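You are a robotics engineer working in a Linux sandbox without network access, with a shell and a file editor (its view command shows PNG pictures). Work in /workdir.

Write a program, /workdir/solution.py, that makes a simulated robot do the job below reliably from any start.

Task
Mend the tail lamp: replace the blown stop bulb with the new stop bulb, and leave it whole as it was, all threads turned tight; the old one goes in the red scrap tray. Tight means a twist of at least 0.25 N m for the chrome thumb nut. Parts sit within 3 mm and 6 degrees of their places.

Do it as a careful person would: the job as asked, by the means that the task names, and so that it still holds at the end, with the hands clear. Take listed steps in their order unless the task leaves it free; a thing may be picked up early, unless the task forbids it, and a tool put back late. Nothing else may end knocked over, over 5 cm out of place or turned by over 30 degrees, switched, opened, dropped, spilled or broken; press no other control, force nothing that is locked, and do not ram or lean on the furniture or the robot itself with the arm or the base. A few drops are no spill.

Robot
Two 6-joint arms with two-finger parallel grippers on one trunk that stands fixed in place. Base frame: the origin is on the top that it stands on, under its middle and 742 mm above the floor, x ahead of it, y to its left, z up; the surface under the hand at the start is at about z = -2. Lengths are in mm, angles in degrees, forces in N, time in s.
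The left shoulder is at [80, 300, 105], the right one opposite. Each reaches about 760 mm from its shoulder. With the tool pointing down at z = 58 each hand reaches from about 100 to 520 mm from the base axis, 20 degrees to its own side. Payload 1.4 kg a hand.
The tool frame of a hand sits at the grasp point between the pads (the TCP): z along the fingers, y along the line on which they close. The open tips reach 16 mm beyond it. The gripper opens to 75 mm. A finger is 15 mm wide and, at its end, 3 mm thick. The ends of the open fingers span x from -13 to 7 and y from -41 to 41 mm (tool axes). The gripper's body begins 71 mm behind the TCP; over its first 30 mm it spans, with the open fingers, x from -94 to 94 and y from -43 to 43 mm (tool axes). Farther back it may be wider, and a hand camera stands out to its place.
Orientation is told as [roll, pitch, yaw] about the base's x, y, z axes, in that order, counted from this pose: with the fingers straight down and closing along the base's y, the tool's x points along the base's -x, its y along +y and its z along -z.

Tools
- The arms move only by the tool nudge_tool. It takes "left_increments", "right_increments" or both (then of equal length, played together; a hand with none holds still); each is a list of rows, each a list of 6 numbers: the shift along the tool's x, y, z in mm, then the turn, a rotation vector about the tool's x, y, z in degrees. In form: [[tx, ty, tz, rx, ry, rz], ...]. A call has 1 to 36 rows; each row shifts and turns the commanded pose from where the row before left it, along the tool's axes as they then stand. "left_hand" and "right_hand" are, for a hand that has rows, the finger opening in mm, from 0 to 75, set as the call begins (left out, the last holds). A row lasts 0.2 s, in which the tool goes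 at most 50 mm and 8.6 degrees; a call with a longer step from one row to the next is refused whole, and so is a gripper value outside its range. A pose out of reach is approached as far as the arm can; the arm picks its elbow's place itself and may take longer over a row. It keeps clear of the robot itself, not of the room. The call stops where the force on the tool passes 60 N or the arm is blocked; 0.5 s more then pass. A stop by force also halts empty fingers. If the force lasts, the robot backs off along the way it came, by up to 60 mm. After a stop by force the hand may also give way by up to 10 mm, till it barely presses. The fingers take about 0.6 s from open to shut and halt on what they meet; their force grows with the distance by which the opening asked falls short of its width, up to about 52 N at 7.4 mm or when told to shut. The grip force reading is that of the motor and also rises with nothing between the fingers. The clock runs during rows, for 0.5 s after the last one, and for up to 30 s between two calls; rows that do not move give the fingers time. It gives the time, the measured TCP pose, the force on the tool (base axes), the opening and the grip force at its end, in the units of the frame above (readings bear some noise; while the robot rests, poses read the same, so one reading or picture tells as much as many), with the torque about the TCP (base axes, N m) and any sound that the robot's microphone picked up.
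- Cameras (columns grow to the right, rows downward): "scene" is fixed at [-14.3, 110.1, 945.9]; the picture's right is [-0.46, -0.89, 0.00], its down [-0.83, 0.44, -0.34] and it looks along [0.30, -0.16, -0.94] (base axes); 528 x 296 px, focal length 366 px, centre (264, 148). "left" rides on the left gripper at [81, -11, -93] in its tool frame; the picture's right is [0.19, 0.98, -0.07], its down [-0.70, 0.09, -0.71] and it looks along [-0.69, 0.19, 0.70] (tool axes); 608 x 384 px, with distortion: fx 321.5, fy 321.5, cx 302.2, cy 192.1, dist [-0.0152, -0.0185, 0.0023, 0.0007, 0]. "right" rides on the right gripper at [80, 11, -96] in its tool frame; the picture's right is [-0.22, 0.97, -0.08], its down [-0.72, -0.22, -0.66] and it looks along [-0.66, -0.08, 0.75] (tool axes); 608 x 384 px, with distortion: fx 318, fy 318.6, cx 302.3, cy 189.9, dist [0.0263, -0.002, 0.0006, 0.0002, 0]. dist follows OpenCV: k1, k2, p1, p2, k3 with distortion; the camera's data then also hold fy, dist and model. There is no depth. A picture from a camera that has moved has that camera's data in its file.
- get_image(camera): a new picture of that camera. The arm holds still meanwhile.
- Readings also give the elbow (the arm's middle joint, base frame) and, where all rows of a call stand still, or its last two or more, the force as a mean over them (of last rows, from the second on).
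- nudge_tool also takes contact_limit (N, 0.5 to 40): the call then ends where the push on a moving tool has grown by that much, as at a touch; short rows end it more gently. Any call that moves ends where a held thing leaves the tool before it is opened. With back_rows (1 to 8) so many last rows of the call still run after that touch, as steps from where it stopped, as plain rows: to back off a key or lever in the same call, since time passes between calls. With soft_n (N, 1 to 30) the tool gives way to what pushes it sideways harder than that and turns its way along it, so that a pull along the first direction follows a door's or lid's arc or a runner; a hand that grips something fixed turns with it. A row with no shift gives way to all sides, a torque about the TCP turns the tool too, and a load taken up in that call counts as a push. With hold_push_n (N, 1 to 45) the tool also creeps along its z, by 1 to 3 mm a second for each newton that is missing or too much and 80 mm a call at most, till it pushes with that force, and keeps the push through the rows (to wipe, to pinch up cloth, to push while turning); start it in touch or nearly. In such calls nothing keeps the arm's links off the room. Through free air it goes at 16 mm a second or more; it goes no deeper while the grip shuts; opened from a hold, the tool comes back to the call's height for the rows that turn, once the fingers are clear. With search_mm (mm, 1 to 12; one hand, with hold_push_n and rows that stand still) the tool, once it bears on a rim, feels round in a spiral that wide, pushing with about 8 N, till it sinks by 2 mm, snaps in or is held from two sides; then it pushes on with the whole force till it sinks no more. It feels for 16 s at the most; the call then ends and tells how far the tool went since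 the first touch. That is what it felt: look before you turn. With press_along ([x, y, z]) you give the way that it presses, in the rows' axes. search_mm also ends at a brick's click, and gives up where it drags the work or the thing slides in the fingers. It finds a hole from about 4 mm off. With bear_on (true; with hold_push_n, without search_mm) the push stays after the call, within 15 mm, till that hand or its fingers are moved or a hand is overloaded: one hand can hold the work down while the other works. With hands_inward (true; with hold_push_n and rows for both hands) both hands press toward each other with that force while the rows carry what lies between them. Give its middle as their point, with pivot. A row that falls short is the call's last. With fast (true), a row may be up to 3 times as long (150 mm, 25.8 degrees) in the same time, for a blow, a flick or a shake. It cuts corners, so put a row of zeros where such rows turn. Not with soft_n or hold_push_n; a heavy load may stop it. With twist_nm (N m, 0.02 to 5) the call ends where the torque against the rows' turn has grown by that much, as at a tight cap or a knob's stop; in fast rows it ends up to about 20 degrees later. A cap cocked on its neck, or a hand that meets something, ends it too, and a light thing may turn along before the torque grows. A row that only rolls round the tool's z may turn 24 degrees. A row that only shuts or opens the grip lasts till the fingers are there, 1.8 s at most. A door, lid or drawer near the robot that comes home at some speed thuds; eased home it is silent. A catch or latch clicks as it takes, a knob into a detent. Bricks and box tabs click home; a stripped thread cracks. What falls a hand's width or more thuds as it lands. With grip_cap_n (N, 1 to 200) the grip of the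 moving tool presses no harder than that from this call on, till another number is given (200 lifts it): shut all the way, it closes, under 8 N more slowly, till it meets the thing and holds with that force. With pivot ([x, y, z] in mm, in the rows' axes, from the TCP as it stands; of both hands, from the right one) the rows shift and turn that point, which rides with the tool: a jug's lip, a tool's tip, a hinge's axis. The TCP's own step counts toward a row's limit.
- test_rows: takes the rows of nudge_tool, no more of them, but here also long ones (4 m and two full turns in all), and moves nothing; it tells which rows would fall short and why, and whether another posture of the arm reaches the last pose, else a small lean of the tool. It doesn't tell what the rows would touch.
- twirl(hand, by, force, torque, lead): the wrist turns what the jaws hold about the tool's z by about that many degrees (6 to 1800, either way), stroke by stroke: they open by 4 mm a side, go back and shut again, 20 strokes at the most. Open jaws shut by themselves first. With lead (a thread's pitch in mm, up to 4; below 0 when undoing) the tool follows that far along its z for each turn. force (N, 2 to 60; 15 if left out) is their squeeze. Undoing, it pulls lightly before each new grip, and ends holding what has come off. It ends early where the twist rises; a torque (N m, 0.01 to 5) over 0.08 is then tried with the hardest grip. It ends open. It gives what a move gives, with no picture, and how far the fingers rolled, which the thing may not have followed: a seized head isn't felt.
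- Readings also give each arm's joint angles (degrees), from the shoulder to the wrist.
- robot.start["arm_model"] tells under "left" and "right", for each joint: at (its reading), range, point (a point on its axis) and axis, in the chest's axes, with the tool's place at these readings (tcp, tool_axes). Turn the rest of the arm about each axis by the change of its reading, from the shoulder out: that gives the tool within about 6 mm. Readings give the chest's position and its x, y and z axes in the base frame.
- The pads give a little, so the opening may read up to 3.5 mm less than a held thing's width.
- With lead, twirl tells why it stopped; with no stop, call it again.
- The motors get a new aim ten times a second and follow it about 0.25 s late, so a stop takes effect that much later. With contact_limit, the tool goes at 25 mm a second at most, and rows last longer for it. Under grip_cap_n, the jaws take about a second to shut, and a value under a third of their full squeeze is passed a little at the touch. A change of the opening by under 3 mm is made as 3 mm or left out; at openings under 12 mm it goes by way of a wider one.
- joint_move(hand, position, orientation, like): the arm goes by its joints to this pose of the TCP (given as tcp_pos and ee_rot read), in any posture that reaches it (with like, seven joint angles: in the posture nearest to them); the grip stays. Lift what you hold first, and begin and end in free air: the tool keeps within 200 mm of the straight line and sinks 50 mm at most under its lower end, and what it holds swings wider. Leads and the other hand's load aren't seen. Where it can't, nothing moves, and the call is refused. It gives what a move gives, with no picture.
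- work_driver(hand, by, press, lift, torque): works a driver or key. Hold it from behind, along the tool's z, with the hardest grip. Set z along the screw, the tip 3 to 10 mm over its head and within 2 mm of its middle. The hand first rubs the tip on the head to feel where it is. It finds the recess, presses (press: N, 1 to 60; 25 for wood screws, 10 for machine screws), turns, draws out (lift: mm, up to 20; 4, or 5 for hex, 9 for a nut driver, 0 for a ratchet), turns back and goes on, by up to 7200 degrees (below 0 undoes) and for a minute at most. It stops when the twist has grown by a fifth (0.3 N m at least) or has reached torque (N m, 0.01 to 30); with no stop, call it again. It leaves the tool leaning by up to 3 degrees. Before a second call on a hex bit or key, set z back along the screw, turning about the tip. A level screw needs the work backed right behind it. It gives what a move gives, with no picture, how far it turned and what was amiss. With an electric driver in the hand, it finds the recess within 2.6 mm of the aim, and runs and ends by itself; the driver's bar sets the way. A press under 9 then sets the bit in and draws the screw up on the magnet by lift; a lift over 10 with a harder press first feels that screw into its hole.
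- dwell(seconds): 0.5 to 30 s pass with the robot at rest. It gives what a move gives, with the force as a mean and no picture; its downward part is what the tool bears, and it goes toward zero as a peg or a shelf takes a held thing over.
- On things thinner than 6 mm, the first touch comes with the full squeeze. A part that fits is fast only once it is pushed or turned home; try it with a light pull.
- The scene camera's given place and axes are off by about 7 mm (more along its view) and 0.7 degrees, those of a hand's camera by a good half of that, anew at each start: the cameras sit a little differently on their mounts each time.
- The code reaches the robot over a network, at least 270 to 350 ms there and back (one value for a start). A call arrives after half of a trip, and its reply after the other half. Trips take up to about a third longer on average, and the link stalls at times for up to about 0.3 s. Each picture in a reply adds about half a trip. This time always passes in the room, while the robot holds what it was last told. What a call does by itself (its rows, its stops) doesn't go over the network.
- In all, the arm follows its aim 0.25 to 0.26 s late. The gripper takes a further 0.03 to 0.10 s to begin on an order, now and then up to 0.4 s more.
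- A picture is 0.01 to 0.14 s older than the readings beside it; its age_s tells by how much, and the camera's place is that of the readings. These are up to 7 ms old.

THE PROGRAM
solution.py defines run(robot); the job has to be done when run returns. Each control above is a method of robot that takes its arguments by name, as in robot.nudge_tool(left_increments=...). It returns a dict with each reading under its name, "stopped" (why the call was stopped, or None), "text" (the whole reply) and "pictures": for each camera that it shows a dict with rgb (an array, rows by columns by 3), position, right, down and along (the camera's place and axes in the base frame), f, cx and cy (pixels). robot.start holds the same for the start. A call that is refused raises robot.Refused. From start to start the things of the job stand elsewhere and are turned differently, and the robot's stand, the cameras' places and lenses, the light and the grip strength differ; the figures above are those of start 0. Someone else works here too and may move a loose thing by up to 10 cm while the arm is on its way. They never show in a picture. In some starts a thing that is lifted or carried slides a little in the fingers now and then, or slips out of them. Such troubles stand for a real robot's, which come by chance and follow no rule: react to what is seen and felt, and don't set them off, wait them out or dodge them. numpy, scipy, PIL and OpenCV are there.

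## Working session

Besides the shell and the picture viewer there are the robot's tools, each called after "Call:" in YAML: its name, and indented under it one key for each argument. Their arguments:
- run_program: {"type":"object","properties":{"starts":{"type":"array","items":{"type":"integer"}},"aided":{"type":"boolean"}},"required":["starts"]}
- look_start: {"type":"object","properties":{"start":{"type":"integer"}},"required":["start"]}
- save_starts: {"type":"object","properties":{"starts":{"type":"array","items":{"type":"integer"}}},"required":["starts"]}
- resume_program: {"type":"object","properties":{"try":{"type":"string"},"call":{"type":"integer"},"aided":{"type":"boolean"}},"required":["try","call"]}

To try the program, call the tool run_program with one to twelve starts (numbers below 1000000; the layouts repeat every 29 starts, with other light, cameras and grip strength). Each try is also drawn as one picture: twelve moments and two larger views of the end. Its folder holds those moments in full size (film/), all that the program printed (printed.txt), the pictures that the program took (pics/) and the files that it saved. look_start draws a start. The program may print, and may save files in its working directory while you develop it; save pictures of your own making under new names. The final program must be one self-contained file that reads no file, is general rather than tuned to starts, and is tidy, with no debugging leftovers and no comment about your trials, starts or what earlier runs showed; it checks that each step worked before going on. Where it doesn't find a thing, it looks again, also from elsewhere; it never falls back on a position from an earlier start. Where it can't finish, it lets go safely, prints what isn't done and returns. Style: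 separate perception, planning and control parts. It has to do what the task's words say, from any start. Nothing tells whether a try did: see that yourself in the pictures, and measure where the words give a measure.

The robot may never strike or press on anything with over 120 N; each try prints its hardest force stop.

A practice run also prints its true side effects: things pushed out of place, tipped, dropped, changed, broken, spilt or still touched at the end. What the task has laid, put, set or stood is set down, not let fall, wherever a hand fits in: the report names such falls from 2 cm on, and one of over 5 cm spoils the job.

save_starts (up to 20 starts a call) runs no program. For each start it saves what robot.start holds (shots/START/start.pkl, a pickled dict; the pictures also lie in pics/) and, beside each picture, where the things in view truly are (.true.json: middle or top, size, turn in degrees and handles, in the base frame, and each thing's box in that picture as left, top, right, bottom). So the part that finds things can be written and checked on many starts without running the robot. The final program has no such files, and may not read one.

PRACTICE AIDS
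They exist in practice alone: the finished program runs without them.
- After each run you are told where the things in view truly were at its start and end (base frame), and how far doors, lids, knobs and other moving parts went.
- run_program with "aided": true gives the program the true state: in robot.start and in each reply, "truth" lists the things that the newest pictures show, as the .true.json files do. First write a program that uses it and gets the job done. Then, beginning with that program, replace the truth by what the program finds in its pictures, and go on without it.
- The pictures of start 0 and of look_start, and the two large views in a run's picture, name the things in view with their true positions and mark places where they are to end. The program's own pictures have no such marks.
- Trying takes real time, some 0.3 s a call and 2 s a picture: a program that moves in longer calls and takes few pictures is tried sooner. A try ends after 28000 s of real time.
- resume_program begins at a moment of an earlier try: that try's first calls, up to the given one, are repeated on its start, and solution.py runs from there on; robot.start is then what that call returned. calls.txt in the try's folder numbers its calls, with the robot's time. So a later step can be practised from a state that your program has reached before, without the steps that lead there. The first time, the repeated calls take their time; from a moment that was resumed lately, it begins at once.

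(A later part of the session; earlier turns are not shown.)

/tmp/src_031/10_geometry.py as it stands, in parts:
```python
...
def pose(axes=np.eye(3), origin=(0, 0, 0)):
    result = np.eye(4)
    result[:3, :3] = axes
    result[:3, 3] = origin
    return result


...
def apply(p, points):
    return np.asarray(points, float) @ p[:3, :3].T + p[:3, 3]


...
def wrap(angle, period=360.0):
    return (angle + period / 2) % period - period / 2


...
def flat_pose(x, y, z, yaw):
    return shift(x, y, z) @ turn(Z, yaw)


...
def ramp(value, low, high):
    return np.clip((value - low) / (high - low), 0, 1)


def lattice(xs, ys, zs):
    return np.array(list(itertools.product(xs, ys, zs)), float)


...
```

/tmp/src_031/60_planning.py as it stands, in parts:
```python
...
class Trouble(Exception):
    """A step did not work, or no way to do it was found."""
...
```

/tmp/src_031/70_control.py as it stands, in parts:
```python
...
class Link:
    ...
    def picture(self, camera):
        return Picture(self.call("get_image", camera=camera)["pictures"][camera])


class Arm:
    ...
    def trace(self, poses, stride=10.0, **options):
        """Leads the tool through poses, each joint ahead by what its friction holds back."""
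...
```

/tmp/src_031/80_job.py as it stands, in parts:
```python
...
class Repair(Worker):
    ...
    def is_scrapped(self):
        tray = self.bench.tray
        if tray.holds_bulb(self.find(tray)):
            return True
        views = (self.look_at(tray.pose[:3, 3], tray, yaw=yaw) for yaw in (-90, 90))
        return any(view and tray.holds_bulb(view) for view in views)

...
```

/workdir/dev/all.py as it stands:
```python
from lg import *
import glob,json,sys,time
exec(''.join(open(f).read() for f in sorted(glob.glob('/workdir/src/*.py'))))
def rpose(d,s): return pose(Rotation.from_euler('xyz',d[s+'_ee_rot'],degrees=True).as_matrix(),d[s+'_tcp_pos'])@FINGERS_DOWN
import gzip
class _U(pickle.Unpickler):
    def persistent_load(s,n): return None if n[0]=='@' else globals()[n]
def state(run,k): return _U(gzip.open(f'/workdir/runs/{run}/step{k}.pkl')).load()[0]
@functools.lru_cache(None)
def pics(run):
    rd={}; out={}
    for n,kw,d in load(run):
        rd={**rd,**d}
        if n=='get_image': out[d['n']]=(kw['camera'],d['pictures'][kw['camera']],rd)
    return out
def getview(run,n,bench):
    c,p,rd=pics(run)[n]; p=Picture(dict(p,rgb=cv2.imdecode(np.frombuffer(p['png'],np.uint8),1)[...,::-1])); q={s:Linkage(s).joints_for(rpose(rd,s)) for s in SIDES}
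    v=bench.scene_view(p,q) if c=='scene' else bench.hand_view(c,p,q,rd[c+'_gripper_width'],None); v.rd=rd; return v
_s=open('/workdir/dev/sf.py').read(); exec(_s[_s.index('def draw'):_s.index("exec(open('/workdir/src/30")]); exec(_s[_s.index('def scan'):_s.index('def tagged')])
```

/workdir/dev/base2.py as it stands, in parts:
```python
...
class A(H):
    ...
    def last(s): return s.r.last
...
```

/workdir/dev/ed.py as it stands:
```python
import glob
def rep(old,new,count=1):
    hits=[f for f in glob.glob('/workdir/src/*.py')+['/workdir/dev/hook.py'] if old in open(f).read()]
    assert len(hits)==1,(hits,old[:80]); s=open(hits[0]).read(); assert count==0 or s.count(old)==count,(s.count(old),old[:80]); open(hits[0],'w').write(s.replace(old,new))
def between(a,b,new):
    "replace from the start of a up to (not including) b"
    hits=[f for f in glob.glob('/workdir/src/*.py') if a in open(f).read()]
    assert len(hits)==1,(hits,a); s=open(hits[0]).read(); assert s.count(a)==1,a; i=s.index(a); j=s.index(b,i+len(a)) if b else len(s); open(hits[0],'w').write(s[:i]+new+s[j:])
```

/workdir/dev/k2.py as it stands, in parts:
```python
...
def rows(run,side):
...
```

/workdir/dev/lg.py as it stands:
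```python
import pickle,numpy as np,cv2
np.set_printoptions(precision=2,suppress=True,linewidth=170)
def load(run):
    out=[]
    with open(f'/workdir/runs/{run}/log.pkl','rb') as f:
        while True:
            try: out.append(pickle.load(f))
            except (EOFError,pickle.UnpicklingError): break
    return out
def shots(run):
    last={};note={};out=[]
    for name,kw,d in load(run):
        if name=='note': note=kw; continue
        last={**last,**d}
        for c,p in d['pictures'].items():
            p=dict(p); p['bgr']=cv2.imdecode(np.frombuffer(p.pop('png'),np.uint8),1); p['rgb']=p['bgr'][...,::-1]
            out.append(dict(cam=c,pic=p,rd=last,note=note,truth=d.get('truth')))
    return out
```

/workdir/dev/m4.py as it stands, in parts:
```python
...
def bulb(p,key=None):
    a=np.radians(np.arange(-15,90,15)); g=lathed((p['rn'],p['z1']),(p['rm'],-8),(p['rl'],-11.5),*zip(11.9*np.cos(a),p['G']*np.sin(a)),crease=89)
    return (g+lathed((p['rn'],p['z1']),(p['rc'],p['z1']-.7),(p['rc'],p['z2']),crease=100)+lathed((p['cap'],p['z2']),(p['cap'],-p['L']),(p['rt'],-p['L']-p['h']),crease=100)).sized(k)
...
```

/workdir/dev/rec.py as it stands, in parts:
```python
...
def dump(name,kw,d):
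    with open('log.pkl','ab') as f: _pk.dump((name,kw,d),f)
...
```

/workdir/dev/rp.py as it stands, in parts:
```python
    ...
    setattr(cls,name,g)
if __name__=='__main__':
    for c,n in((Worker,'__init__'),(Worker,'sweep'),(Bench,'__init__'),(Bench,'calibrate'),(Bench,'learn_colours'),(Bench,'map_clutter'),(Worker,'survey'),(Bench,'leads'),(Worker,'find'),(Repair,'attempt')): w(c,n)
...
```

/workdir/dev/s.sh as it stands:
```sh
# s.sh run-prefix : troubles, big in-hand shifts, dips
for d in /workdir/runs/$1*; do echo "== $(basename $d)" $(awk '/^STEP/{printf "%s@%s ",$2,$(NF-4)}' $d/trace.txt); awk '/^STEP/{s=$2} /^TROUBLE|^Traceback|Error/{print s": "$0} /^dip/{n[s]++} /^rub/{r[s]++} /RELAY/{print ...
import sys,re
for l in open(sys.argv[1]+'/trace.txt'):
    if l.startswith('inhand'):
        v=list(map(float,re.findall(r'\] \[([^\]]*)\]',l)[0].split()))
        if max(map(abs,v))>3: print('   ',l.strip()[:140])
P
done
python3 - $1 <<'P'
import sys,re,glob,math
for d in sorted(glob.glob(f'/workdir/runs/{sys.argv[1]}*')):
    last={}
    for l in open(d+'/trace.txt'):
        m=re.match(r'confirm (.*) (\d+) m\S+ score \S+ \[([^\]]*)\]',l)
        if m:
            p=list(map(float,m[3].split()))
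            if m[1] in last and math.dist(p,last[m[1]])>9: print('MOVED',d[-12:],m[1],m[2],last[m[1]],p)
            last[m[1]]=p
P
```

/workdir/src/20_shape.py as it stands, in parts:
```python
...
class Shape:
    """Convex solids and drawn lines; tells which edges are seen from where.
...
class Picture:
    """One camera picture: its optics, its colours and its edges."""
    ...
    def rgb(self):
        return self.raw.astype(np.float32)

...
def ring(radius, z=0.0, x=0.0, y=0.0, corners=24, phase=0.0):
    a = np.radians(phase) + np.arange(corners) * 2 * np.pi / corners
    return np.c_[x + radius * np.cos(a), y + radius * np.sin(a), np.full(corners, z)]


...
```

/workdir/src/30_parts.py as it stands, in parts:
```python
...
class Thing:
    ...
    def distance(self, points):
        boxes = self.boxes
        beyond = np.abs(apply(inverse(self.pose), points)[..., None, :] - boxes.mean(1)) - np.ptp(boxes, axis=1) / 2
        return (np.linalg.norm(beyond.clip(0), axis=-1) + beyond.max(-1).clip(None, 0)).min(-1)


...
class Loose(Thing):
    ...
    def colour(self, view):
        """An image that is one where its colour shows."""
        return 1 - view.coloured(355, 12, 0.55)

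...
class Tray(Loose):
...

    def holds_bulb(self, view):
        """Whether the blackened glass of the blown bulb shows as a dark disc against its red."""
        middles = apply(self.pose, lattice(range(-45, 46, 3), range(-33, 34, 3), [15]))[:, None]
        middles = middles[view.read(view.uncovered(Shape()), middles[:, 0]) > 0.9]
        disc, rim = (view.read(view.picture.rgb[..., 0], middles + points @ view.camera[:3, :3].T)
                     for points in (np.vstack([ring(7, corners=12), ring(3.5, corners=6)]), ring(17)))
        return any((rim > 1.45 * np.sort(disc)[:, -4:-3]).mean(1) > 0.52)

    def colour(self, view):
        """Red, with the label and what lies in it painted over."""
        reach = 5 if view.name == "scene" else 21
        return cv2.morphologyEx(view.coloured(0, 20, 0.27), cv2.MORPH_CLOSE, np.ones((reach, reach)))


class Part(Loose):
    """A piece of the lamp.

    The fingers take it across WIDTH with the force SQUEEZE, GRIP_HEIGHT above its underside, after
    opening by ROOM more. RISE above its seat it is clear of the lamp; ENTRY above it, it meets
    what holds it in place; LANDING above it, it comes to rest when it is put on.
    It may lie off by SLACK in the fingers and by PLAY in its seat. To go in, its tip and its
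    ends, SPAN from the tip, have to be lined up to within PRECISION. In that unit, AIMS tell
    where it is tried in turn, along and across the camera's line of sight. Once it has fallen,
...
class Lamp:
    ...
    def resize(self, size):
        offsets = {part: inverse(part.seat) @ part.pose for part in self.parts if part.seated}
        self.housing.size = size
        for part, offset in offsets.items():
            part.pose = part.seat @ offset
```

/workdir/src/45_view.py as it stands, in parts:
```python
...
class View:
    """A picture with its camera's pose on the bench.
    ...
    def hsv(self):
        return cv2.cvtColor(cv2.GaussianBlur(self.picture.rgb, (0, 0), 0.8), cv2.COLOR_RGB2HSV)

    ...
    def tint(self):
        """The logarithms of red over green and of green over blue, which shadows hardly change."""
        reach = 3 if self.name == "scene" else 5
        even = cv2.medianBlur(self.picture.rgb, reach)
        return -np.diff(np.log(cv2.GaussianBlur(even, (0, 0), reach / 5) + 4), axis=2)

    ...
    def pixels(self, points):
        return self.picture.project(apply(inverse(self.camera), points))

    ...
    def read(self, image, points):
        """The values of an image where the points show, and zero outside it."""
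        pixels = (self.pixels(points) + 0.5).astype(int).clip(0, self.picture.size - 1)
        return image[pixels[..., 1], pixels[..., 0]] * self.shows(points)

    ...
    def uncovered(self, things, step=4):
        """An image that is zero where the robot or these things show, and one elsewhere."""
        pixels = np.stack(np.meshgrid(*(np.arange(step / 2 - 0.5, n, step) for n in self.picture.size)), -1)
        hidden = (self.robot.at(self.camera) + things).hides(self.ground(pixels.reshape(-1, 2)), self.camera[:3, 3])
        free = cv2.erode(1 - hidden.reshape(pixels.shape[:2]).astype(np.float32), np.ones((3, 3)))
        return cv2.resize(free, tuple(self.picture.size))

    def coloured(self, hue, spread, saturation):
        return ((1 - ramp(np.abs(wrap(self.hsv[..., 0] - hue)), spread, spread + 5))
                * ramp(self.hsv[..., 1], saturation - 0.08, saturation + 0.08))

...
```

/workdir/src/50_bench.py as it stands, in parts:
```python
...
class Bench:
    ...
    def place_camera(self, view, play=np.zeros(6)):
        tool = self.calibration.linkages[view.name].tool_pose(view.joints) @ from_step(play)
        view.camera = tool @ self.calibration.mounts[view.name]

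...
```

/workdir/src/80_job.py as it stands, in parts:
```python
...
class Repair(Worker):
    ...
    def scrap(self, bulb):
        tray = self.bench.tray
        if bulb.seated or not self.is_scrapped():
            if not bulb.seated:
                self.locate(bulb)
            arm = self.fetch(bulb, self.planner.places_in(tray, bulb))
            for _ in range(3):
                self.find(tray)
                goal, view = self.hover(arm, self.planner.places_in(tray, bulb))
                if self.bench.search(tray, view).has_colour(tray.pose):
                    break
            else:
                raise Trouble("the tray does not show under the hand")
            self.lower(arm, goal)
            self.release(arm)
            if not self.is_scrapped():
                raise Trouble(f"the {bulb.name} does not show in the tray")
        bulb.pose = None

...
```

```bash
cd /workdir; sh dev/s.sh 032; cat runs/032_start159/printed.txt; awk '/^STEP 5/,/^STEP 6/' runs/032_start159/trace.txt | cut -c1-190
```

```text
== 032_start133 0@0 1@40 2@97 3@182 4@206 5@224 6@249 7@341 8@378 9@408 10@529 11@653
6: RELAY
10: TROUBLE 538 the nut at the amber end is no longer where it was
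dips6=3/3 dips7=1/1 dips8=1/ dips9=1/ dips10=1/ 
    inhand new bulb [(0.66, 78), (0.65, 78)] [ 1.41  0.11  0.25  0.51 -4.05  0.  ]  ERR [2.6 0.8 1. ] ttilt 0
== 032_start143 0@0 1@39 2@173 3@267 4@288 5@306 6@332 7@421 8@453 9@489 10@610 11@770
6: RELAY
dips6=2/2 dips7=1/ dips8=1/ dips9=1/1 dips10=1/ 
    inhand new bulb [(0.63, 88), (0.62, 89)] [-0.62  0.1  -1.09  1.5   4.22 -0.  ]  ERR [-6.8 -2.8 -0.7] ttilt 80
== 032_start144 0@0 1@38 2@117 3@190 4@211 5@232 6@258 7@323 8@358 9@389 10@507 11@634
6: RELAY
9: TROUBLE 397 the nut at the red end is no longer where it was
dips6=1/ dips7=1/1 dips8=1/ dips9=1/1 dips10=4/4 
    inhand new bulb [(0.62, 109), (0.62, 97)] [-1.72 -0.14 -0.36 -0.41  4.53 -0.  ]  ERR [-0.7  0.5  1.1] ttilt 3
== 032_start159 0@0 1@37 2@104 3@190 4@211 5@229 6@276 7@346 8@379 9@409 10@503 11@612
5: TROUBLE 256 the tray does not show under the hand
6: RELAY
dips6=1/1 dips7=1/ dips8=1/1 dips9=1/ dips10=1/1 
    inhand nut at the amber end [(0.58, 73), (0.65, 74)] [-2.33 -0.03  3.26 -0.1   0.83 -0.  ]  ERR [-0.6 -0.   0.8] ttilt 1
== 032_start164 0@0 1@37 2@109 3@173 4@196 5@217 6@248 7@331 8@407 9@436 10@524 11@615
6: RELAY
dips6=3/2 dips7=1/ dips8=1/ dips9=1/ dips10=1/1 
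    inhand surround [(0.69, 353), (0.69, 354)] [-0.24  0.12 -3.63 -0.23  0.5   0.06]  ERR [-1.2 -1.5  1.9] ttilt 1
    inhand red lens [(0.55, 173), (0.55, 174)] [-0.33 -0.24 -0.92  0.03  3.75  0.16]  ERR [-1.1 -1.3 -0.3] ttilt 2
== 032_start167 0@0 1@41 2@98 3@166 4@190 5@211 6@235 7@292 8@320 9@360 10@449 11@559
dips6=1/1 dips7=1/ dips8=1/ dips9=1/ dips10=2/2 
MOVED 032_start133 new bulb 273 [266.6, -123.0, 14.3] [309.5, 270.2, 12.8]
MOVED 032_start133 nut at the amber end 540 [101.0, 89.7, -0.4] [132.6, -2.9, 1.0]
MOVED 032_start143 scrap tray 322 [197.9, 471.6, 0.3] [202.6, 460.6, -0.3]
MOVED 032_start143 scrap tray 332 [202.6, 460.6, -0.3] [199.8, 470.6, -0.8]
MOVED 032_start143 new bulb 360 [265.2, -13.4, 13.5] [230.3, -181.8, 14.8]
MOVED 032_start144 new bulb 279 [83.2, -11.4, 12.0] [130.9, 101.0, 14.0]
MOVED 032_start144 nut at the red end 399 [191.1, -101.6, 0.2] [278.1, -94.5, 0.5]
MOVED 032_start159 scrap tray 250 [298.1, 164.3, -0.1] [290.2, 149.1, 0.3]
MOVED 032_start159 scrap tray 254 [290.2, 149.1, 0.3] [298.8, 162.7, 0.1]
MOVED 032_start159 new bulb 300 [407.3, -156.0, 11.4] [188.3, -190.0, 11.8]
MOVED 032_start164 new bulb 268 [237.2, -243.1, 11.2] [351.8, -118.1, 12.0]
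MOVED 032_start164 red lens 378 [330.7, -309.1, 0.8] [337.0, -322.0, 1.7]
MOVED 032_start164 red lens 380 [337.0, -322.0, 1.7] [329.8, -308.4, 1.3]
MOVED 032_start167 scrap tray 227 [127.3, 132.8, 0.4] [144.8, 131.5, -0.0]
MOVED 032_start167 scrap tray 235 [144.8, 131.5, -0.0] [128.4, 135.8, -0.2]
STEP 5 scrap the blown bulb call 229 t 697.5 cpu 95
carry blown bulb right 9.2 direct [271.8 -56.3  76.1] tilt 0.0 yaw -59.8 0.8 s
  #230 nudge right=11 right_hand=38.38 t=702.6 [287.9 -76.9 105.8] [ -1.4   1.1 -59.5] [3.4 1.7 0.9] w 38.4 0.0 
  #231 get_i camera=right 
sight 231 right m0.76/445 play [ 0.07 -0.13  0.17  0.03 -0.2   0.09] size 277.2 z 7.9
  #232 nudge right=4 t=705.6 [282.5 -80.1 100.9] [ -2.5   1.  -59.5] [2.4 0.5 0.7] w 38.4 0.1 
  #233 nudge right=3 t=707.0 [282.9 -80.2 101.1] [ -2.5   1.2 -59.7] [-0.7 -1.4 -0.8] w 38.4 0.0 
  #234 nudge right=3 t=708.4 [285.2 -77.1 103.3] [ -1.7   1.2 -59.5] [0.6 0.5 0.6] w 38.4 0.1 
  settled [-1.19 -1.21  2.61  0.54 -0.05  0.1 ]
  #235 nudge contact_limit=10 right=8 t=710.9 [284.5 -79.1  69.4] [ -1.6   1.2 -59.9] [ 0.  -0.2  1.3] w 38.4 0.1 
  #236 nudge right=2 t=712.1 [282.3 -79.5  63.6] [ -3.2   1.1 -59.7] [-1.5 -1.7 -0.7] w 38.4 0.0 
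  #237 nudge right=4 t=713.8 [284.1 -77.5  65.5] [ -2.5   1.3 -59.5] [ 0.8  0.7 -0.6] w 38.4 0.0 
  #238 nudge right=3 t=715.2 [284.7 -78.7  65.6] [ -2.1   1.1 -59.6] [2.  2.3 1.3] w 38.4 0.0 
  #239 nudge right=2 t=716.4 [284.1 -79.4  65.9] [ -2.3   1.1 -59.6] [ 0.   0.2 -0.9] w 38.4 0.1 
  settled [ 0.72  0.64 -0.86 -0.06  0.04  0.01]
  #240 nudge grip_cap_n=24.0 right=4 right_hand=0.0 t=718.9 [284.6 -79.   66. ] [ -2.1   1.1 -59.7] [ 0.6  1.1 -0.3] w 24.3 21.7 
  #241 nudge right=10 t=721.7 [283.8 -80.1  97.2] [ -2.5   1.1 -59.7] [ 0.4 -0.3 -1.8] w 24.3 20.9 >> heard: pop
  #242 nudge right=1 t=722.7 [285.  -78.6 101.1] [ -2.2   1.1 -59.6] [-1.  -0.4 -2.4] w 24.3 20.7 
  #243 get_i camera=right 
sight 243 right m0.82/380 play [ 0.2   0.18 -0.46  0.02  0.03  0.1 ] size 277.2 z 7.9
inhand blown bulb [(0.64, 82), (0.66, 81)] [ 0.36  0.21  1.19 -0.07  0.93 -0.  ]  ERR [-0.3  0.8  1.7] ttilt 0
  #244 nudge right=6 t=726.6 [287.4 -77.9 207.1] [  6.9   3.2 -59.7] [ 0.3  0.9 -1.1] w 24.3 21.4 
  #245 nudge right=13 t=730.1 [242.3 109.6 104.6] [ 19.7  -5.5 -12.2] [ 0.1 -0.6 -0.6] w 24.3 21.3 
  #246 get_i camera=right 
sight 246 right m0.62/285 play [-0.07  0.28 -0.17  0.2   0.23 -0.05] size 277.1 z 8.1
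inhand blown bulb [(0.61, 78), (0.63, 76)] [-0.63  0.16 -0.69 -0.02  0.14  0.  ]  ERR [-0.2  0.7  2. ] ttilt 22
confirm scrap tray 246 m0.68 score 0.81 [298.1 164.3  -0.1] tilt 1.5 yaw 22.6  ERR [1.9 1.8 0.1] ttilt 0
  #247 nudge right=7 t=740.4 [301.4 142.2  67.8] [  1.  -42.4  -0.7] [-1.5 -7.4 -1.8] w 24.3 21.2 
  #248 get_i camera=right 
sight 248 right m0.49/243 play [ 0.36 -0.32  1.17  0.53 -0.23 -0.03] size 276.8 z 8.1
inhand blown bulb [(0.78, 81), (0.77, 79)] [ 0.23 -0.2   0.46  0.17 -0.    0.  ]  ERR [ 1.  -0.5 -0.1] ttilt 44
hover blown bulb [290.1 164.3  34.2] tilt 45.0 yaw 180.0 q [ 70.  41.  65.  55. 129.  64.]
NOCOLOUR scrap tray 248
  #249 nudge right=7 t=744.4 [240.7 115.5  98.6] [ 19.3  -6.2 -11.3] [2.5 4.9 1.8] w 24.3 21.5 
  #250 get_i camera=right 
sight 250 right m0.61/230 play [ 0.09 -0.2   1.39  0.06 -0.08 -0.31] size 276.6 z 8.1
inhand blown bulb [(0.6, 80), (0.6, 80)] [-0.58  0.11 -0.69 -0.03 -0.56  0.  ]  ERR [ 1.6  0.3 -0.5] ttilt 22
confirm scrap tray 250 m0.65 score 0.36 [290.2 149.1   0.3] tilt 0.9 yaw 112.0  ERR [ -6.2 -13.3   0.5] ttilt 0
  #251 nudge right=7 t=760.0 [291.1 127.5  68. ] [  2.  -42.7  -1.2] [ 0.4 -1.1  0.1] w 24.3 21.5 
  #252 get_i camera=right 
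sight 252 right m0.51/266 play [-0.2  -1.08  0.63  0.4  -0.22  0.13] size 276.6 z 8.2
inhand blown bulb [(0.74, 79), (0.75, 79)] [ 0.4  -0.09  0.49  0.01  0.18 -0.  ]  ERR [ 1.8 -1.2 -0.6] ttilt 45
hover blown bulb [282.2 149.1  34.2] tilt 45.0 yaw 180.0 q [ 70.  36.  74.  51. 129.  64.]
NOCOLOUR scrap tray 252
  #253 nudge right=8 t=764.1 [210.9  94.1 128.6] [ 20.   -5.9 -11.3] [-0.2  2.3  0.1] w 24.3 20.9 
  #254 get_i camera=right 
sight 254 right m0.68/307 play [ 1.54  1.35 -0.32  0.21  0.16 -0.03] size 276.5 z 8.3
inhand blown bulb [(0.66, 79), (0.66, 81)] [-0.2   0.22 -0.43 -0.17  0.13 -0.  ]  ERR [1.4 0.8 0.8] ttilt 22
confirm scrap tray 254 m0.67 score 0.82 [298.8 162.7   0.1] tilt 1.4 yaw 22.2  ERR [2.6 0.2 0.4] ttilt 0
  #255 nudge right=8 t=774.0 [298.7 137.3  68.2] [  0.9 -42.5  -0.5] [-1.5 -3.4 -1.1] w 24.3 21.4 
  #256 get_i camera=right 
sight 256 right m0.49/252 play [-0.13 -0.89  0.46  0.44 -0.13  0.21] size 276.6 z 8.4
inhand blown bulb [(0.75, 79), (0.74, 80)] [ 0.07 -0.22  0.34  0.22 -0.31 -0.  ]  ERR [ 1.5 -0.6  0.1] ttilt 44
hover blown bulb [290.8 162.7  34.2] tilt 45.0 yaw 180.0 q [ 70.  40.  68.  54. 129.  64.]
NOCOLOUR scrap tray 256
TROUBLE 256 the tray does not show under the hand
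  #257 nudge right=3 t=777.9 [300.5 137.2  93.4] [  0.8 -42.6  -0.5] [-0.4 -2.6 -0.7] w 24.3 21.4 
  #258 nudge right=7 t=780.2 [213.4 208.5  72.1] [  0.9 -34.6  29.6] [-0.4 -1.2  0. ] w 24.3 21.6 
  #259 get_i camera=right 
sight 259 right m0.00/0 play [0. 0. 0. 0. 0. 0.] size 276.6 z 8.4
inhand blown bulb [(0.73, 81), (0.74, 80)] [ 0.45 -0.06  0.4  -0.09  0.43  0.  ]  ERR [ 1.   0.5 -0.8] ttilt 36
hover blown bulb [203.9 236.4  32. ] tilt 36.0 yaw -149.8 q [ 78.  44.  58.  52. 114.  42.]
  #260 nudge right=4 t=783.0 [212.  213.1  44. ] [  1.9 -33.9  29.6] [-0.7  0.2  0.8] w 24.3 21.5 
  #261 nudge right=3 t=784.4 [211.7 211.8  41.1] [  1.4 -33.7  29.9] [-0.1  0.6  1. ] w 24.3 20.5 
  settled [-0.62 -0.61 -1.26  0.1  -0.08  0.07]
  #262 nudge contact_limit=4 right=12 t=785.7 [211.7 211.6  39.5] [  1.3 -33.6  30. ] [-0.1  1.   0.5] w 24.3 21.3 >> stopped in row 2 (right hand): the force on the tool changed by as much 
  #263 nudge contact_limit=4 right=8 t=787.7 [211.6 211.6  37.7] [  1.3 -33.6  29.9] [-1.5 -2.6 -0.8] w 24.3 21.1 >> stopped in row 6 (right hand): the force on the tool changed by as much a
  #264 nudge contact_limit=4 right=8 t=789.0 [211.  211.9  37.8] [  1.3 -33.6  30. ] [ 0.7  1.7 -0.2] w 24.3 21.5 >> stopped in row 2 (right hand): the force on the tool changed by as much a
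release blown bulb [203.1 237.1  37.2] tilt 35.8 yaw -149.6 vs seat [-68.75 293.35 -33.18]
  #265 nudge right=1 right_hand=38.32 t=790.2 [211.1 212.1  34.8] [  1.6 -33.8  29.9] [0.3 3.5 0.4] w 38.4 0.0 
  #266 nudge right=8 t=792.9 [212.9 211.3  72.7] [  2.  -34.1  29.5] [ 0.5 -1.4 -2. ] w 38.4 0.1 
  #267 nudge right=36 t=801.4 [ 241.6 -437.3  172.9] [ -2.2  -6.7 -42.1] [ 2.2 -1.   2.1] w 38.4 0.1 
  #268 nudge right=7 t=803.7 [ 160.1 -440.3  172.5] [  0.2  -2.9 -55. ] [ 0.3 -0.6  1.6] w 38.4 0.1 
  #269 nudge left=11 left_hand=75.0 t=806.8 [170.7 216.4  67.8] [-6.7 -3.2 11. ] [2.4 0.9 1.2] w 74.9 0.0 
  #270 get_i camera=left 
sight 270 left m0.55/193 play [ 0.07  0.18 -0.7  -0.13 -0.11  0.11] size 276.7 z 8.5
confirm blown bulb 270 m0.60 score 0.77 [205.7 238.7  11.6] tilt 81.1 yaw -151.4  ERR [ 2.2  0.3 -1.8] ttilt 80
  #271 nudge left=6 left_hand=75.0 t=811.2 [193.9 206.3  68.8] [-7.7  0.7 49.5] [ 1.3 -1.3  1. ] w 74.9 0.1 
  #272 get_i camera=left 
sight 272 left m0.59/94 play [-0.1   0.46  0.27  0.07  0.2  -0.14] size 276.6 z 8.5
confirm blown bulb 272 m0.58 score 0.89 [205.2 239.8   9.9] tilt 81.0 yaw -144.8  ERR [ 1.8  1.4 -3.5] ttilt 80
  #273 nudge left=11 left_hand=75.0 t=816.1 [245.7 180.2 103.7] [ -3.4  -6.9 -27.3] [-2.6  1.9 -2.1] w 74.9 0.1 
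  #274 get_i camera=left 
sight 274 left m0.62/324 play [-0.13  0.45 -0.15  0.14  0.   -0.04] size 276.6 z 8.6
confirm scrap tray 274 m0.63 score 0.74 [297.7 161.8   0.6] tilt 0.9 yaw 22.3  ERR [ 1.  -1.   0.9] ttilt 0
holds 274 False
  #275 nudge left=10 left_hand=75.0 t=827.7 [299.1 200.6  98.7] [  5.8  -5.5 -98.2] [-1.3 -0.1  0. ] w 74.9 0.1 
  #276 get_i camera=left 
sight 276 left m0.61/236 play [-0.47 -0.7  -0.55  0.19 -0.09  0.02] size 276.6 z 8.7
holds 276 True
STEP 6 put in the new bulb call 276 t 827.7 cpu 144
```

```bash
cd /workdir/dev && python3 o.py 032_start159 2 1 608x384 248:- 250:- 274:- 276:-
```

```text
(no output)
```

View /workdir/dev/m.png

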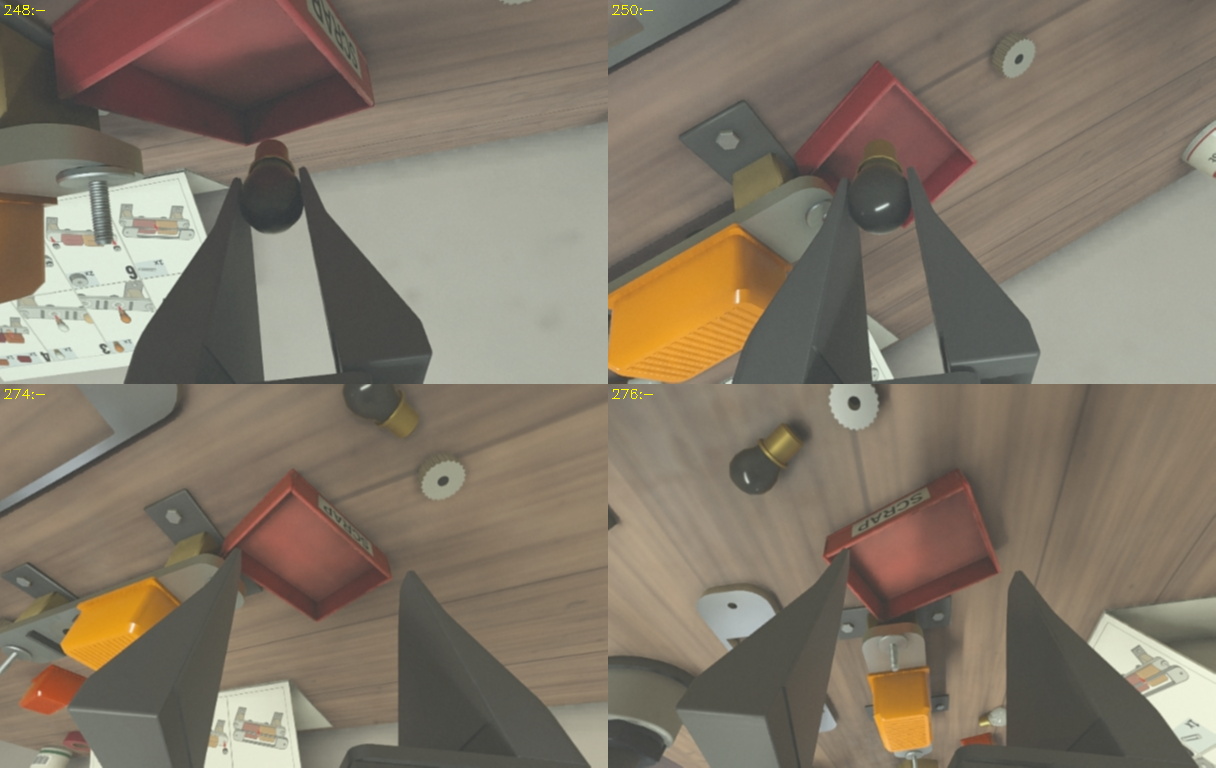

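```bash
cd /workdir/dev && cat > tb.py <<'E'
from all import *
import re,os
# collect tray views: kind, run, n, picture data, camera, robot, tray pose, full?
out=[]
for d in sorted(glob.glob('/workdir/runs/0[23]*')):
    run=os.path.basename(d)
    if run[:3] not in ('020','022','029','030','031','032') or not os.path.exists(d+'/step6.pkl'): continue
    j=state(run,6); b=j.bench; full=False; T=None; last=None; rows=[]
    for l in open(d+'/trace.txt'):
        if l.startswith('STEP 6'): break
        m=re.match(r'sight (\d+) \w+ \S+ play \[([^\]]*)\]',l)
        if m: last=int(m[1]),np.array(list(map(float,m[2].split())))
        m=re.match(r'confirm scrap tray (\d+) m\S+ score \S+ \[([^\]]*)\] tilt \S+ yaw (\S+)',l)
        if m: T=flat_pose(*map(float,m[2].split()),float(m[3])); rows.append(('find',last,T,full))
        if l.startswith('hover blown'): rows.append(('hover',last,T,full))
        if l.startswith('holds') and rows[-1][1][0]!=last[0]: rows.append(('side',last,T,full))
        if l.startswith('release blown'): full=run!='032_start159'
    for kind,(n,play),T,full in rows:
        v=getview(run,n,b); b.place_camera(v,play); held=v.rd[v.name+'_gripper_width']<40
        out.append(dict(kind=kind,run=run,n=n,p=pics(run)[n][1],name=v.name,camera=v.camera,robot=v.robot.solids,T=T,full=full,held=held))
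    pics.cache_clear()
pickle.dump(out,open('/tmp/tb.pkl','wb')); print(len(out))
E
python3 tb.py; cat > tb2.py <<'E'
from all import *
D=pickle.load(open('/tmp/tb.pkl','rb'))
def mk(d):
    p=d['p']; v=View(d['name'],Picture(dict(p,rgb=cv2.imdecode(np.frombuffer(p['png'],np.uint8),1)[...,::-1])),d['camera'],Shape(solids=d['robot'])); return v,Tray('t',d['T'])
def sheet(S,cols=10,W=128):
    out=[]
    for d in S:
        v,t=mk(d); c=v.pixels(t.pose[:3,3]+10*Z); im=cv2.getRectSubPix(v.picture.raw[...,::-1].copy(),(W+30,W+30),(float(c[0]),float(c[1]))); im=cv2.resize(im,(W,W)); cv2.putText(im,f"{d['run'][-3:]} {d['n']}",(2,10),0,.35,(0,255,255),1); out.append(im)
    while len(out)%cols: out.append(out[0]*0)
    cv2.imwrite('m.png',np.vstack([np.hstack(out[i:i+cols]) for i in range(0,len(out),cols)]))
if __name__=='__main__':
    sheet([d for d in D if d['full']])
    for d in D:
        if d['kind']=='hover':
            v,t=mk(d); val=v.uncovered(Shape()); P=apply(t.pose,t.INSIDE); print(d['run'][-3:],d['n'],v.read(val*t.colour(v),P).sum().round(1),v.read(val,P).sum().round(1),end=' | ')
E
python3 tb2.py
```

```text
139
116 259 25.2 28.0 | 117 249 21.0 24.0 | 118 277 15.9 23.0 | 118 281 16.8 23.0 | 120 248 25.0 25.0 | 121 247 27.8 29.0 | 122 262 9.0 22.0 | 123 233 21.4 24.0 | 124 246 25.0 25.0 | 125 229 28.1 29.0 | 126 215 22.0 22.0 | 127 248 26.0 26.0 | 128 232 23.3 25.0 | 129 237 25.0 25.0 | 130 257 21.2 26.0 | 131 246 30.0 30.0 | 132 246 19.5 25.0 | 134 212 25.5 26.0 | 136 221 26.0 26.0 | 137 207 24.0 24.0 | 138 225 22.7 22.7 | 139 232 23.2 24.1 | 140 257 26.3 27.0 | 141 242 26.0 26.0 | 142 219 22.0 22.0 | 144 244 28.4 29.0 | 133 241 22.6 27.0 | 143 325 22.5 25.0 | 144 251 28.4 29.0 | 159 248 15.2 26.0 | 159 252 13.7 25.0 | 159 256 17.6 26.0 | 159 259 18.5 26.0 | 164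 237 27.1 28.0 | 167 229 17.0 21.0 | 
```

View /workdir/dev/m.png

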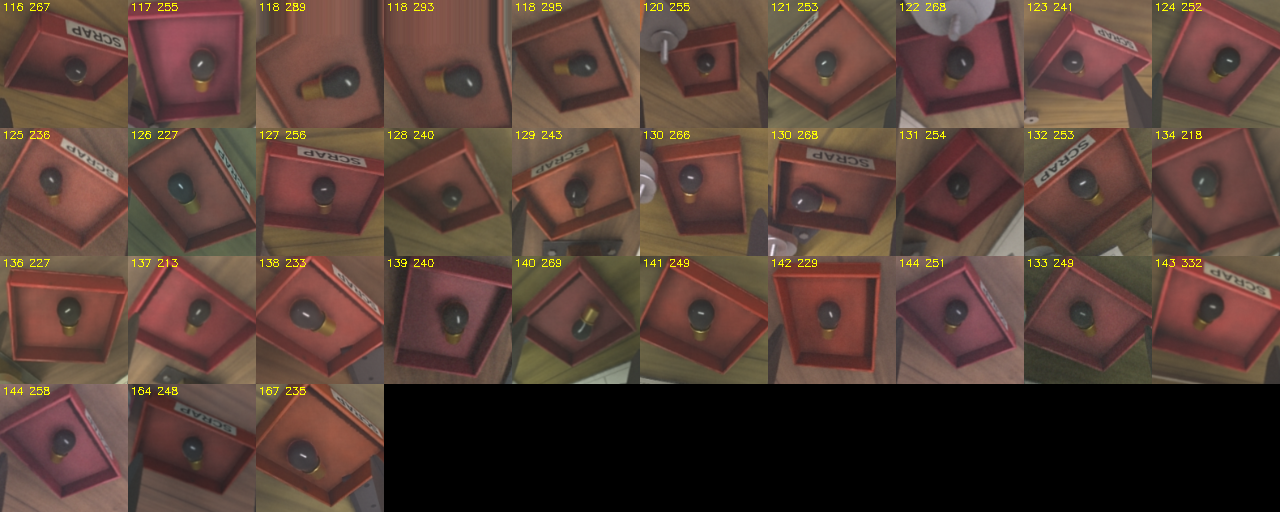

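```bash
cd /workdir/dev && cat > tb3.py <<'E'
from tb2 import *
def score(t,view,a,b):
    middles = apply(t.pose, lattice(range(-45, 46, 3), range(-33, 34, 3), [15]))[:, None]
    middles = middles[view.read(view.uncovered(Shape()), middles[:, 0]) > 0.9]
    disc, rim = (middles + points @ view.camera[:3, :3].T for points in (np.vstack([ring(7, corners=12), ring(3.5, corners=6)]), ring(17)))
    R=view.picture.rgb[...,0]; T=view.tint[...,0]
    return [((view.read(R,rim) > a*np.sort(view.read(R,disc))[:, -4:-3])&(view.read(T,rim)>b+np.sort(view.read(T,disc))[:,-4:-3])).mean(1).max(initial=0) for a,b in zip(a,b)]
S={True:[],False:[]}; H=[]
A=(1.45,1.45,1.3,1.3,1.2,1.0); B=(-9,.15,.15,.25,.2,.25)
for d in D:
    v,t=mk(d)
    P=apply(t.pose,lattice(range(-40,41,8),range(-30,31,10),[4])); P=P[v.read(v.uncovered(Shape()),P)>.9]
    H.append((np.median(wrap(v.read(v.hsv[...,0],P))).round(),np.median(v.read(v.hsv[...,1],P)).round(2),d['run'][-3:],d['n']))
    if not d['held']: S[d['full']].append(score(t,v,A,B)+[int(d['run'][-3:]),d['n']])
for k,s in S.items():
    s=np.array(s); print(k,len(s)); print(np.sort(s[:,:-2],axis=0)[::1 if k else -1][:5].T, s[np.argsort(s[:,3])[::1 if k else -1][:4],-2:].tolist())
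H=[(float(a),round(float(b),2),c,e) for a,b,c,e in H]; print(sorted(H)[:8],sorted(H)[-5:],sorted(H,key=lambda h:h[1])[:6])
out=[]
for d in D:
    if (d['run'][-3:],d['n']) in (('159',248),('122',262),('118',277),('159',256)):
        v,t=mk(d); im=v.picture.raw[...,::-1].copy(); im[...,1]=np.where(t.colour(v)>.5,150,im[...,1])
        for p in v.pixels(apply(t.pose,t.INSIDE)): cv2.circle(im,tuple(int(x) for x in p),2,(255,0,0),-1)
        out.append(cv2.resize(im,None,fx=.7,fy=.7))
cv2.imwrite('m.png',np.vstack([np.hstack(out[:2]),np.hstack(out[2:])]))
E
python3 tb3.py
```

```text
True 33
[[0.42 0.5  0.62 0.62 0.62]
 [0.42 0.42 0.42 0.62 0.62]
 [0.46 0.58 0.67 0.67 0.75]
 [0.17 0.54 0.54 0.62 0.62]
 [0.38 0.71 0.75 0.79 0.79]
 [0.17 0.67 0.67 0.71 0.83]] [[130.0, 268.0], [117.0, 255.0], [140.0, 269.0], [116.0, 267.0]]
False 33
[[0.62 0.58 0.46 0.46 0.38]
 [0.17 0.17 0.12 0.08 0.04]
 [0.17 0.17 0.12 0.12 0.08]
 [0.04 0.04 0.   0.   0.  ]
 [0.12 0.08 0.08 0.04 0.04]
 [0.04 0.04 0.   0.   0.  ]] [[159.0, 34.0], [143.0, 36.0], [167.0, 38.0], [159.0, 276.0]]
[(-44.0, 0.05, '122', 262), (-14.0, 0.36, '144', 251), (-13.0, 0.36, '144', 258), (-12.0, 0.37, '144', 249), (-12.0, 0.38, '144', 244), (-12.0, 0.38, '144', 251), (-11.0, 0.39, '144', 242), (-11.0, 0.4, '144', 36)] [(15.0, 0.51, '129', 235), (15.0, 0.52, '129', 34), (15.0, 0.52, '129', 237), (19.0, 0.42, '130', 257), (20.0, 0.49, '130', 254)] [(-44.0, 0.05, '122', 262), (10.0, 0.32, '126', 227), (4.0, 0.33, '159', 259), (4.0, 0.34, '159', 248), (-3.0, 0.35, '139', 240), (8.0, 0.36, '140', 269)]
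```

View /workdir/dev/m.png

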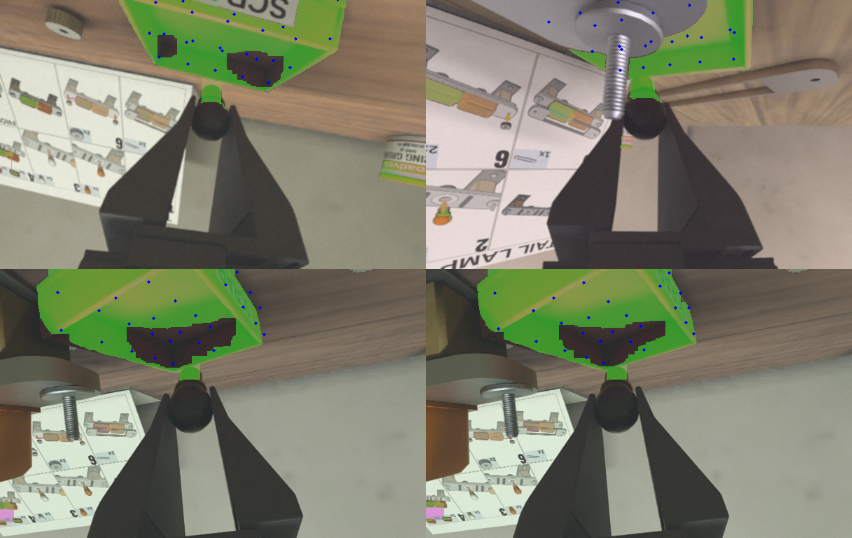

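```bash
cd /workdir/dev && cat > e1.py <<'E'
from ed import *
between('    def holds_bulb(self, view):','class Part(Loose):','''    def holds_bulb(self, view):
        """Whether the blackened glass of the blown bulb shows as a disc that is darker and less red than its rim."""
        middles = apply(self.pose, lattice(range(-45, 46, 3), range(-33, 34, 3), [15]))
        middles = middles[view.read(view.uncovered(Shape()), middles) > 0.9]
        disc, rim = (middles[:, None] + points @ view.camera[:3, :3].T
                     for points in (np.vstack([ring(7, corners=12), ring(3.5, corners=6)]), ring(17)))
        darker, greyer = (view.read(image, rim) > np.sort(view.read(image, disc))[:, -4:-3] + 0.19
                          for image in (np.log(view.picture.rgb[..., 0] + 1), view.tint[..., 0]))
        return any((darker & greyer).mean(1) > 0.4)

    def colour(self, view):
        """Red, which is duller in its dark corners, with the label and what lies in it painted over."""
        reach = 5 if view.name == "scene" else 21
        red = view.coloured(0, 20, 0.15 + 0.12 * ramp(view.hsv[..., 2], 45, 70))
        return cv2.morphologyEx(red, cv2.MORPH_CLOSE, np.ones((reach, reach)))


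''')
rep('''        if bulb.seated or not self.is_scrapped():
''','''        if bulb.seated or distance(bulb.pose, tray.pose) > 100 or not self.is_scrapped():
''')
rep('''            else:
                raise Trouble("the tray does not show under the hand")
''','')
E
python3 e1.py; python3 tb2.py; python3 - <<'E'
import sys; sys.path.insert(0,'/workdir/dev')
from tb2 import *
print([(d['run'],d['n'],d['full']) for d in D if not d['held'] and (lambda v,t:t.holds_bulb(v))(*mk(d))!=d['full']])
last=None
for n,kw,d in load('032_start144'):
    for t in d.get('truth') or []:
        if 'leaflet' in t['name']:
            k=(t['centre'],t['yaw'])
            if k!=last: print(d.get('n'),k,'prev seen',locals().get('pn')); last=k
            pn=d.get('n')
E
cat tr.py | head -30
```

```text
116 259 26.1 28.0 | 117 249 21.0 24.0 | 118 277 17.3 23.0 | 118 281 18.4 23.0 | 120 248 25.0 25.0 | 121 247 27.8 29.0 | 122 262 9.0 22.0 | 123 233 21.4 24.0 | 124 246 25.0 25.0 | 125 229 28.1 29.0 | 126 215 22.0 22.0 | 127 248 26.0 26.0 | 128 232 23.4 25.0 | 129 237 25.0 25.0 | 130 257 22.3 26.0 | 131 246 30.0 30.0 | 132 246 21.1 25.0 | 134 212 25.5 26.0 | 136 221 26.0 26.0 | 137 207 24.0 24.0 | 138 225 22.7 22.7 | 139 232 23.3 24.1 | 140 257 27.0 27.0 | 141 242 26.0 26.0 | 142 219 22.0 22.0 | 144 244 28.4 29.0 | 133 241 23.9 27.0 | 143 325 22.8 25.0 | 144 251 28.4 29.0 | 159 248 18.5 26.0 | 159 252 16.3 25.0 | 159 256 20.7 26.0 | 159 259 18.8 26.0 | 164 237 27.9 28.0 | 167 229 17.0 21.0 | [('029_start130', 268, True)]
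None ([412.0, -113.0, 125.0], -116.0) prev seen None
27 ([411.0, -119.0, 125.0], -115.0) prev seen 26
119 ([413.0, -118.0, 125.0], -115.0) prev seen 118
192 ([414.0, -120.0, 125.0], -114.0) prev seen 191
509 ([413.0, -120.0, 125.0], -114.0) prev seen 508
from a1 import *
from all import _U
import re
for d in sorted(glob.glob('/workdir/runs/02[29]*')):
    run=d.split('/')[-1]; j,_,_,G=_U(gzip.open(d+'/step5.pkl')).load(); b=j.bench; C=b.clutter; out=[]
    for n in map(int,re.findall(r'confirm scrap tray (\d+)',open(d+'/trace.txt').read())):
        v=getview(run,n,b); b.sight(v); S=b.search(b.tray,v); p=S.find(b.tray.pose[:3,3],200)
        t=[t for t in v.rd['truth'] if 'tray' in t['name'] and 'centre' in t][0]
        out.append('NO' if p is None else f"{(p[:3,3]-apply(G,t['centre'])*(X+Y)).round().astype(int)} {S.scores(p)[0]:.2f}")
    print(run[-3:],' | '.join(out),flush=True); pics.cache_clear()
```

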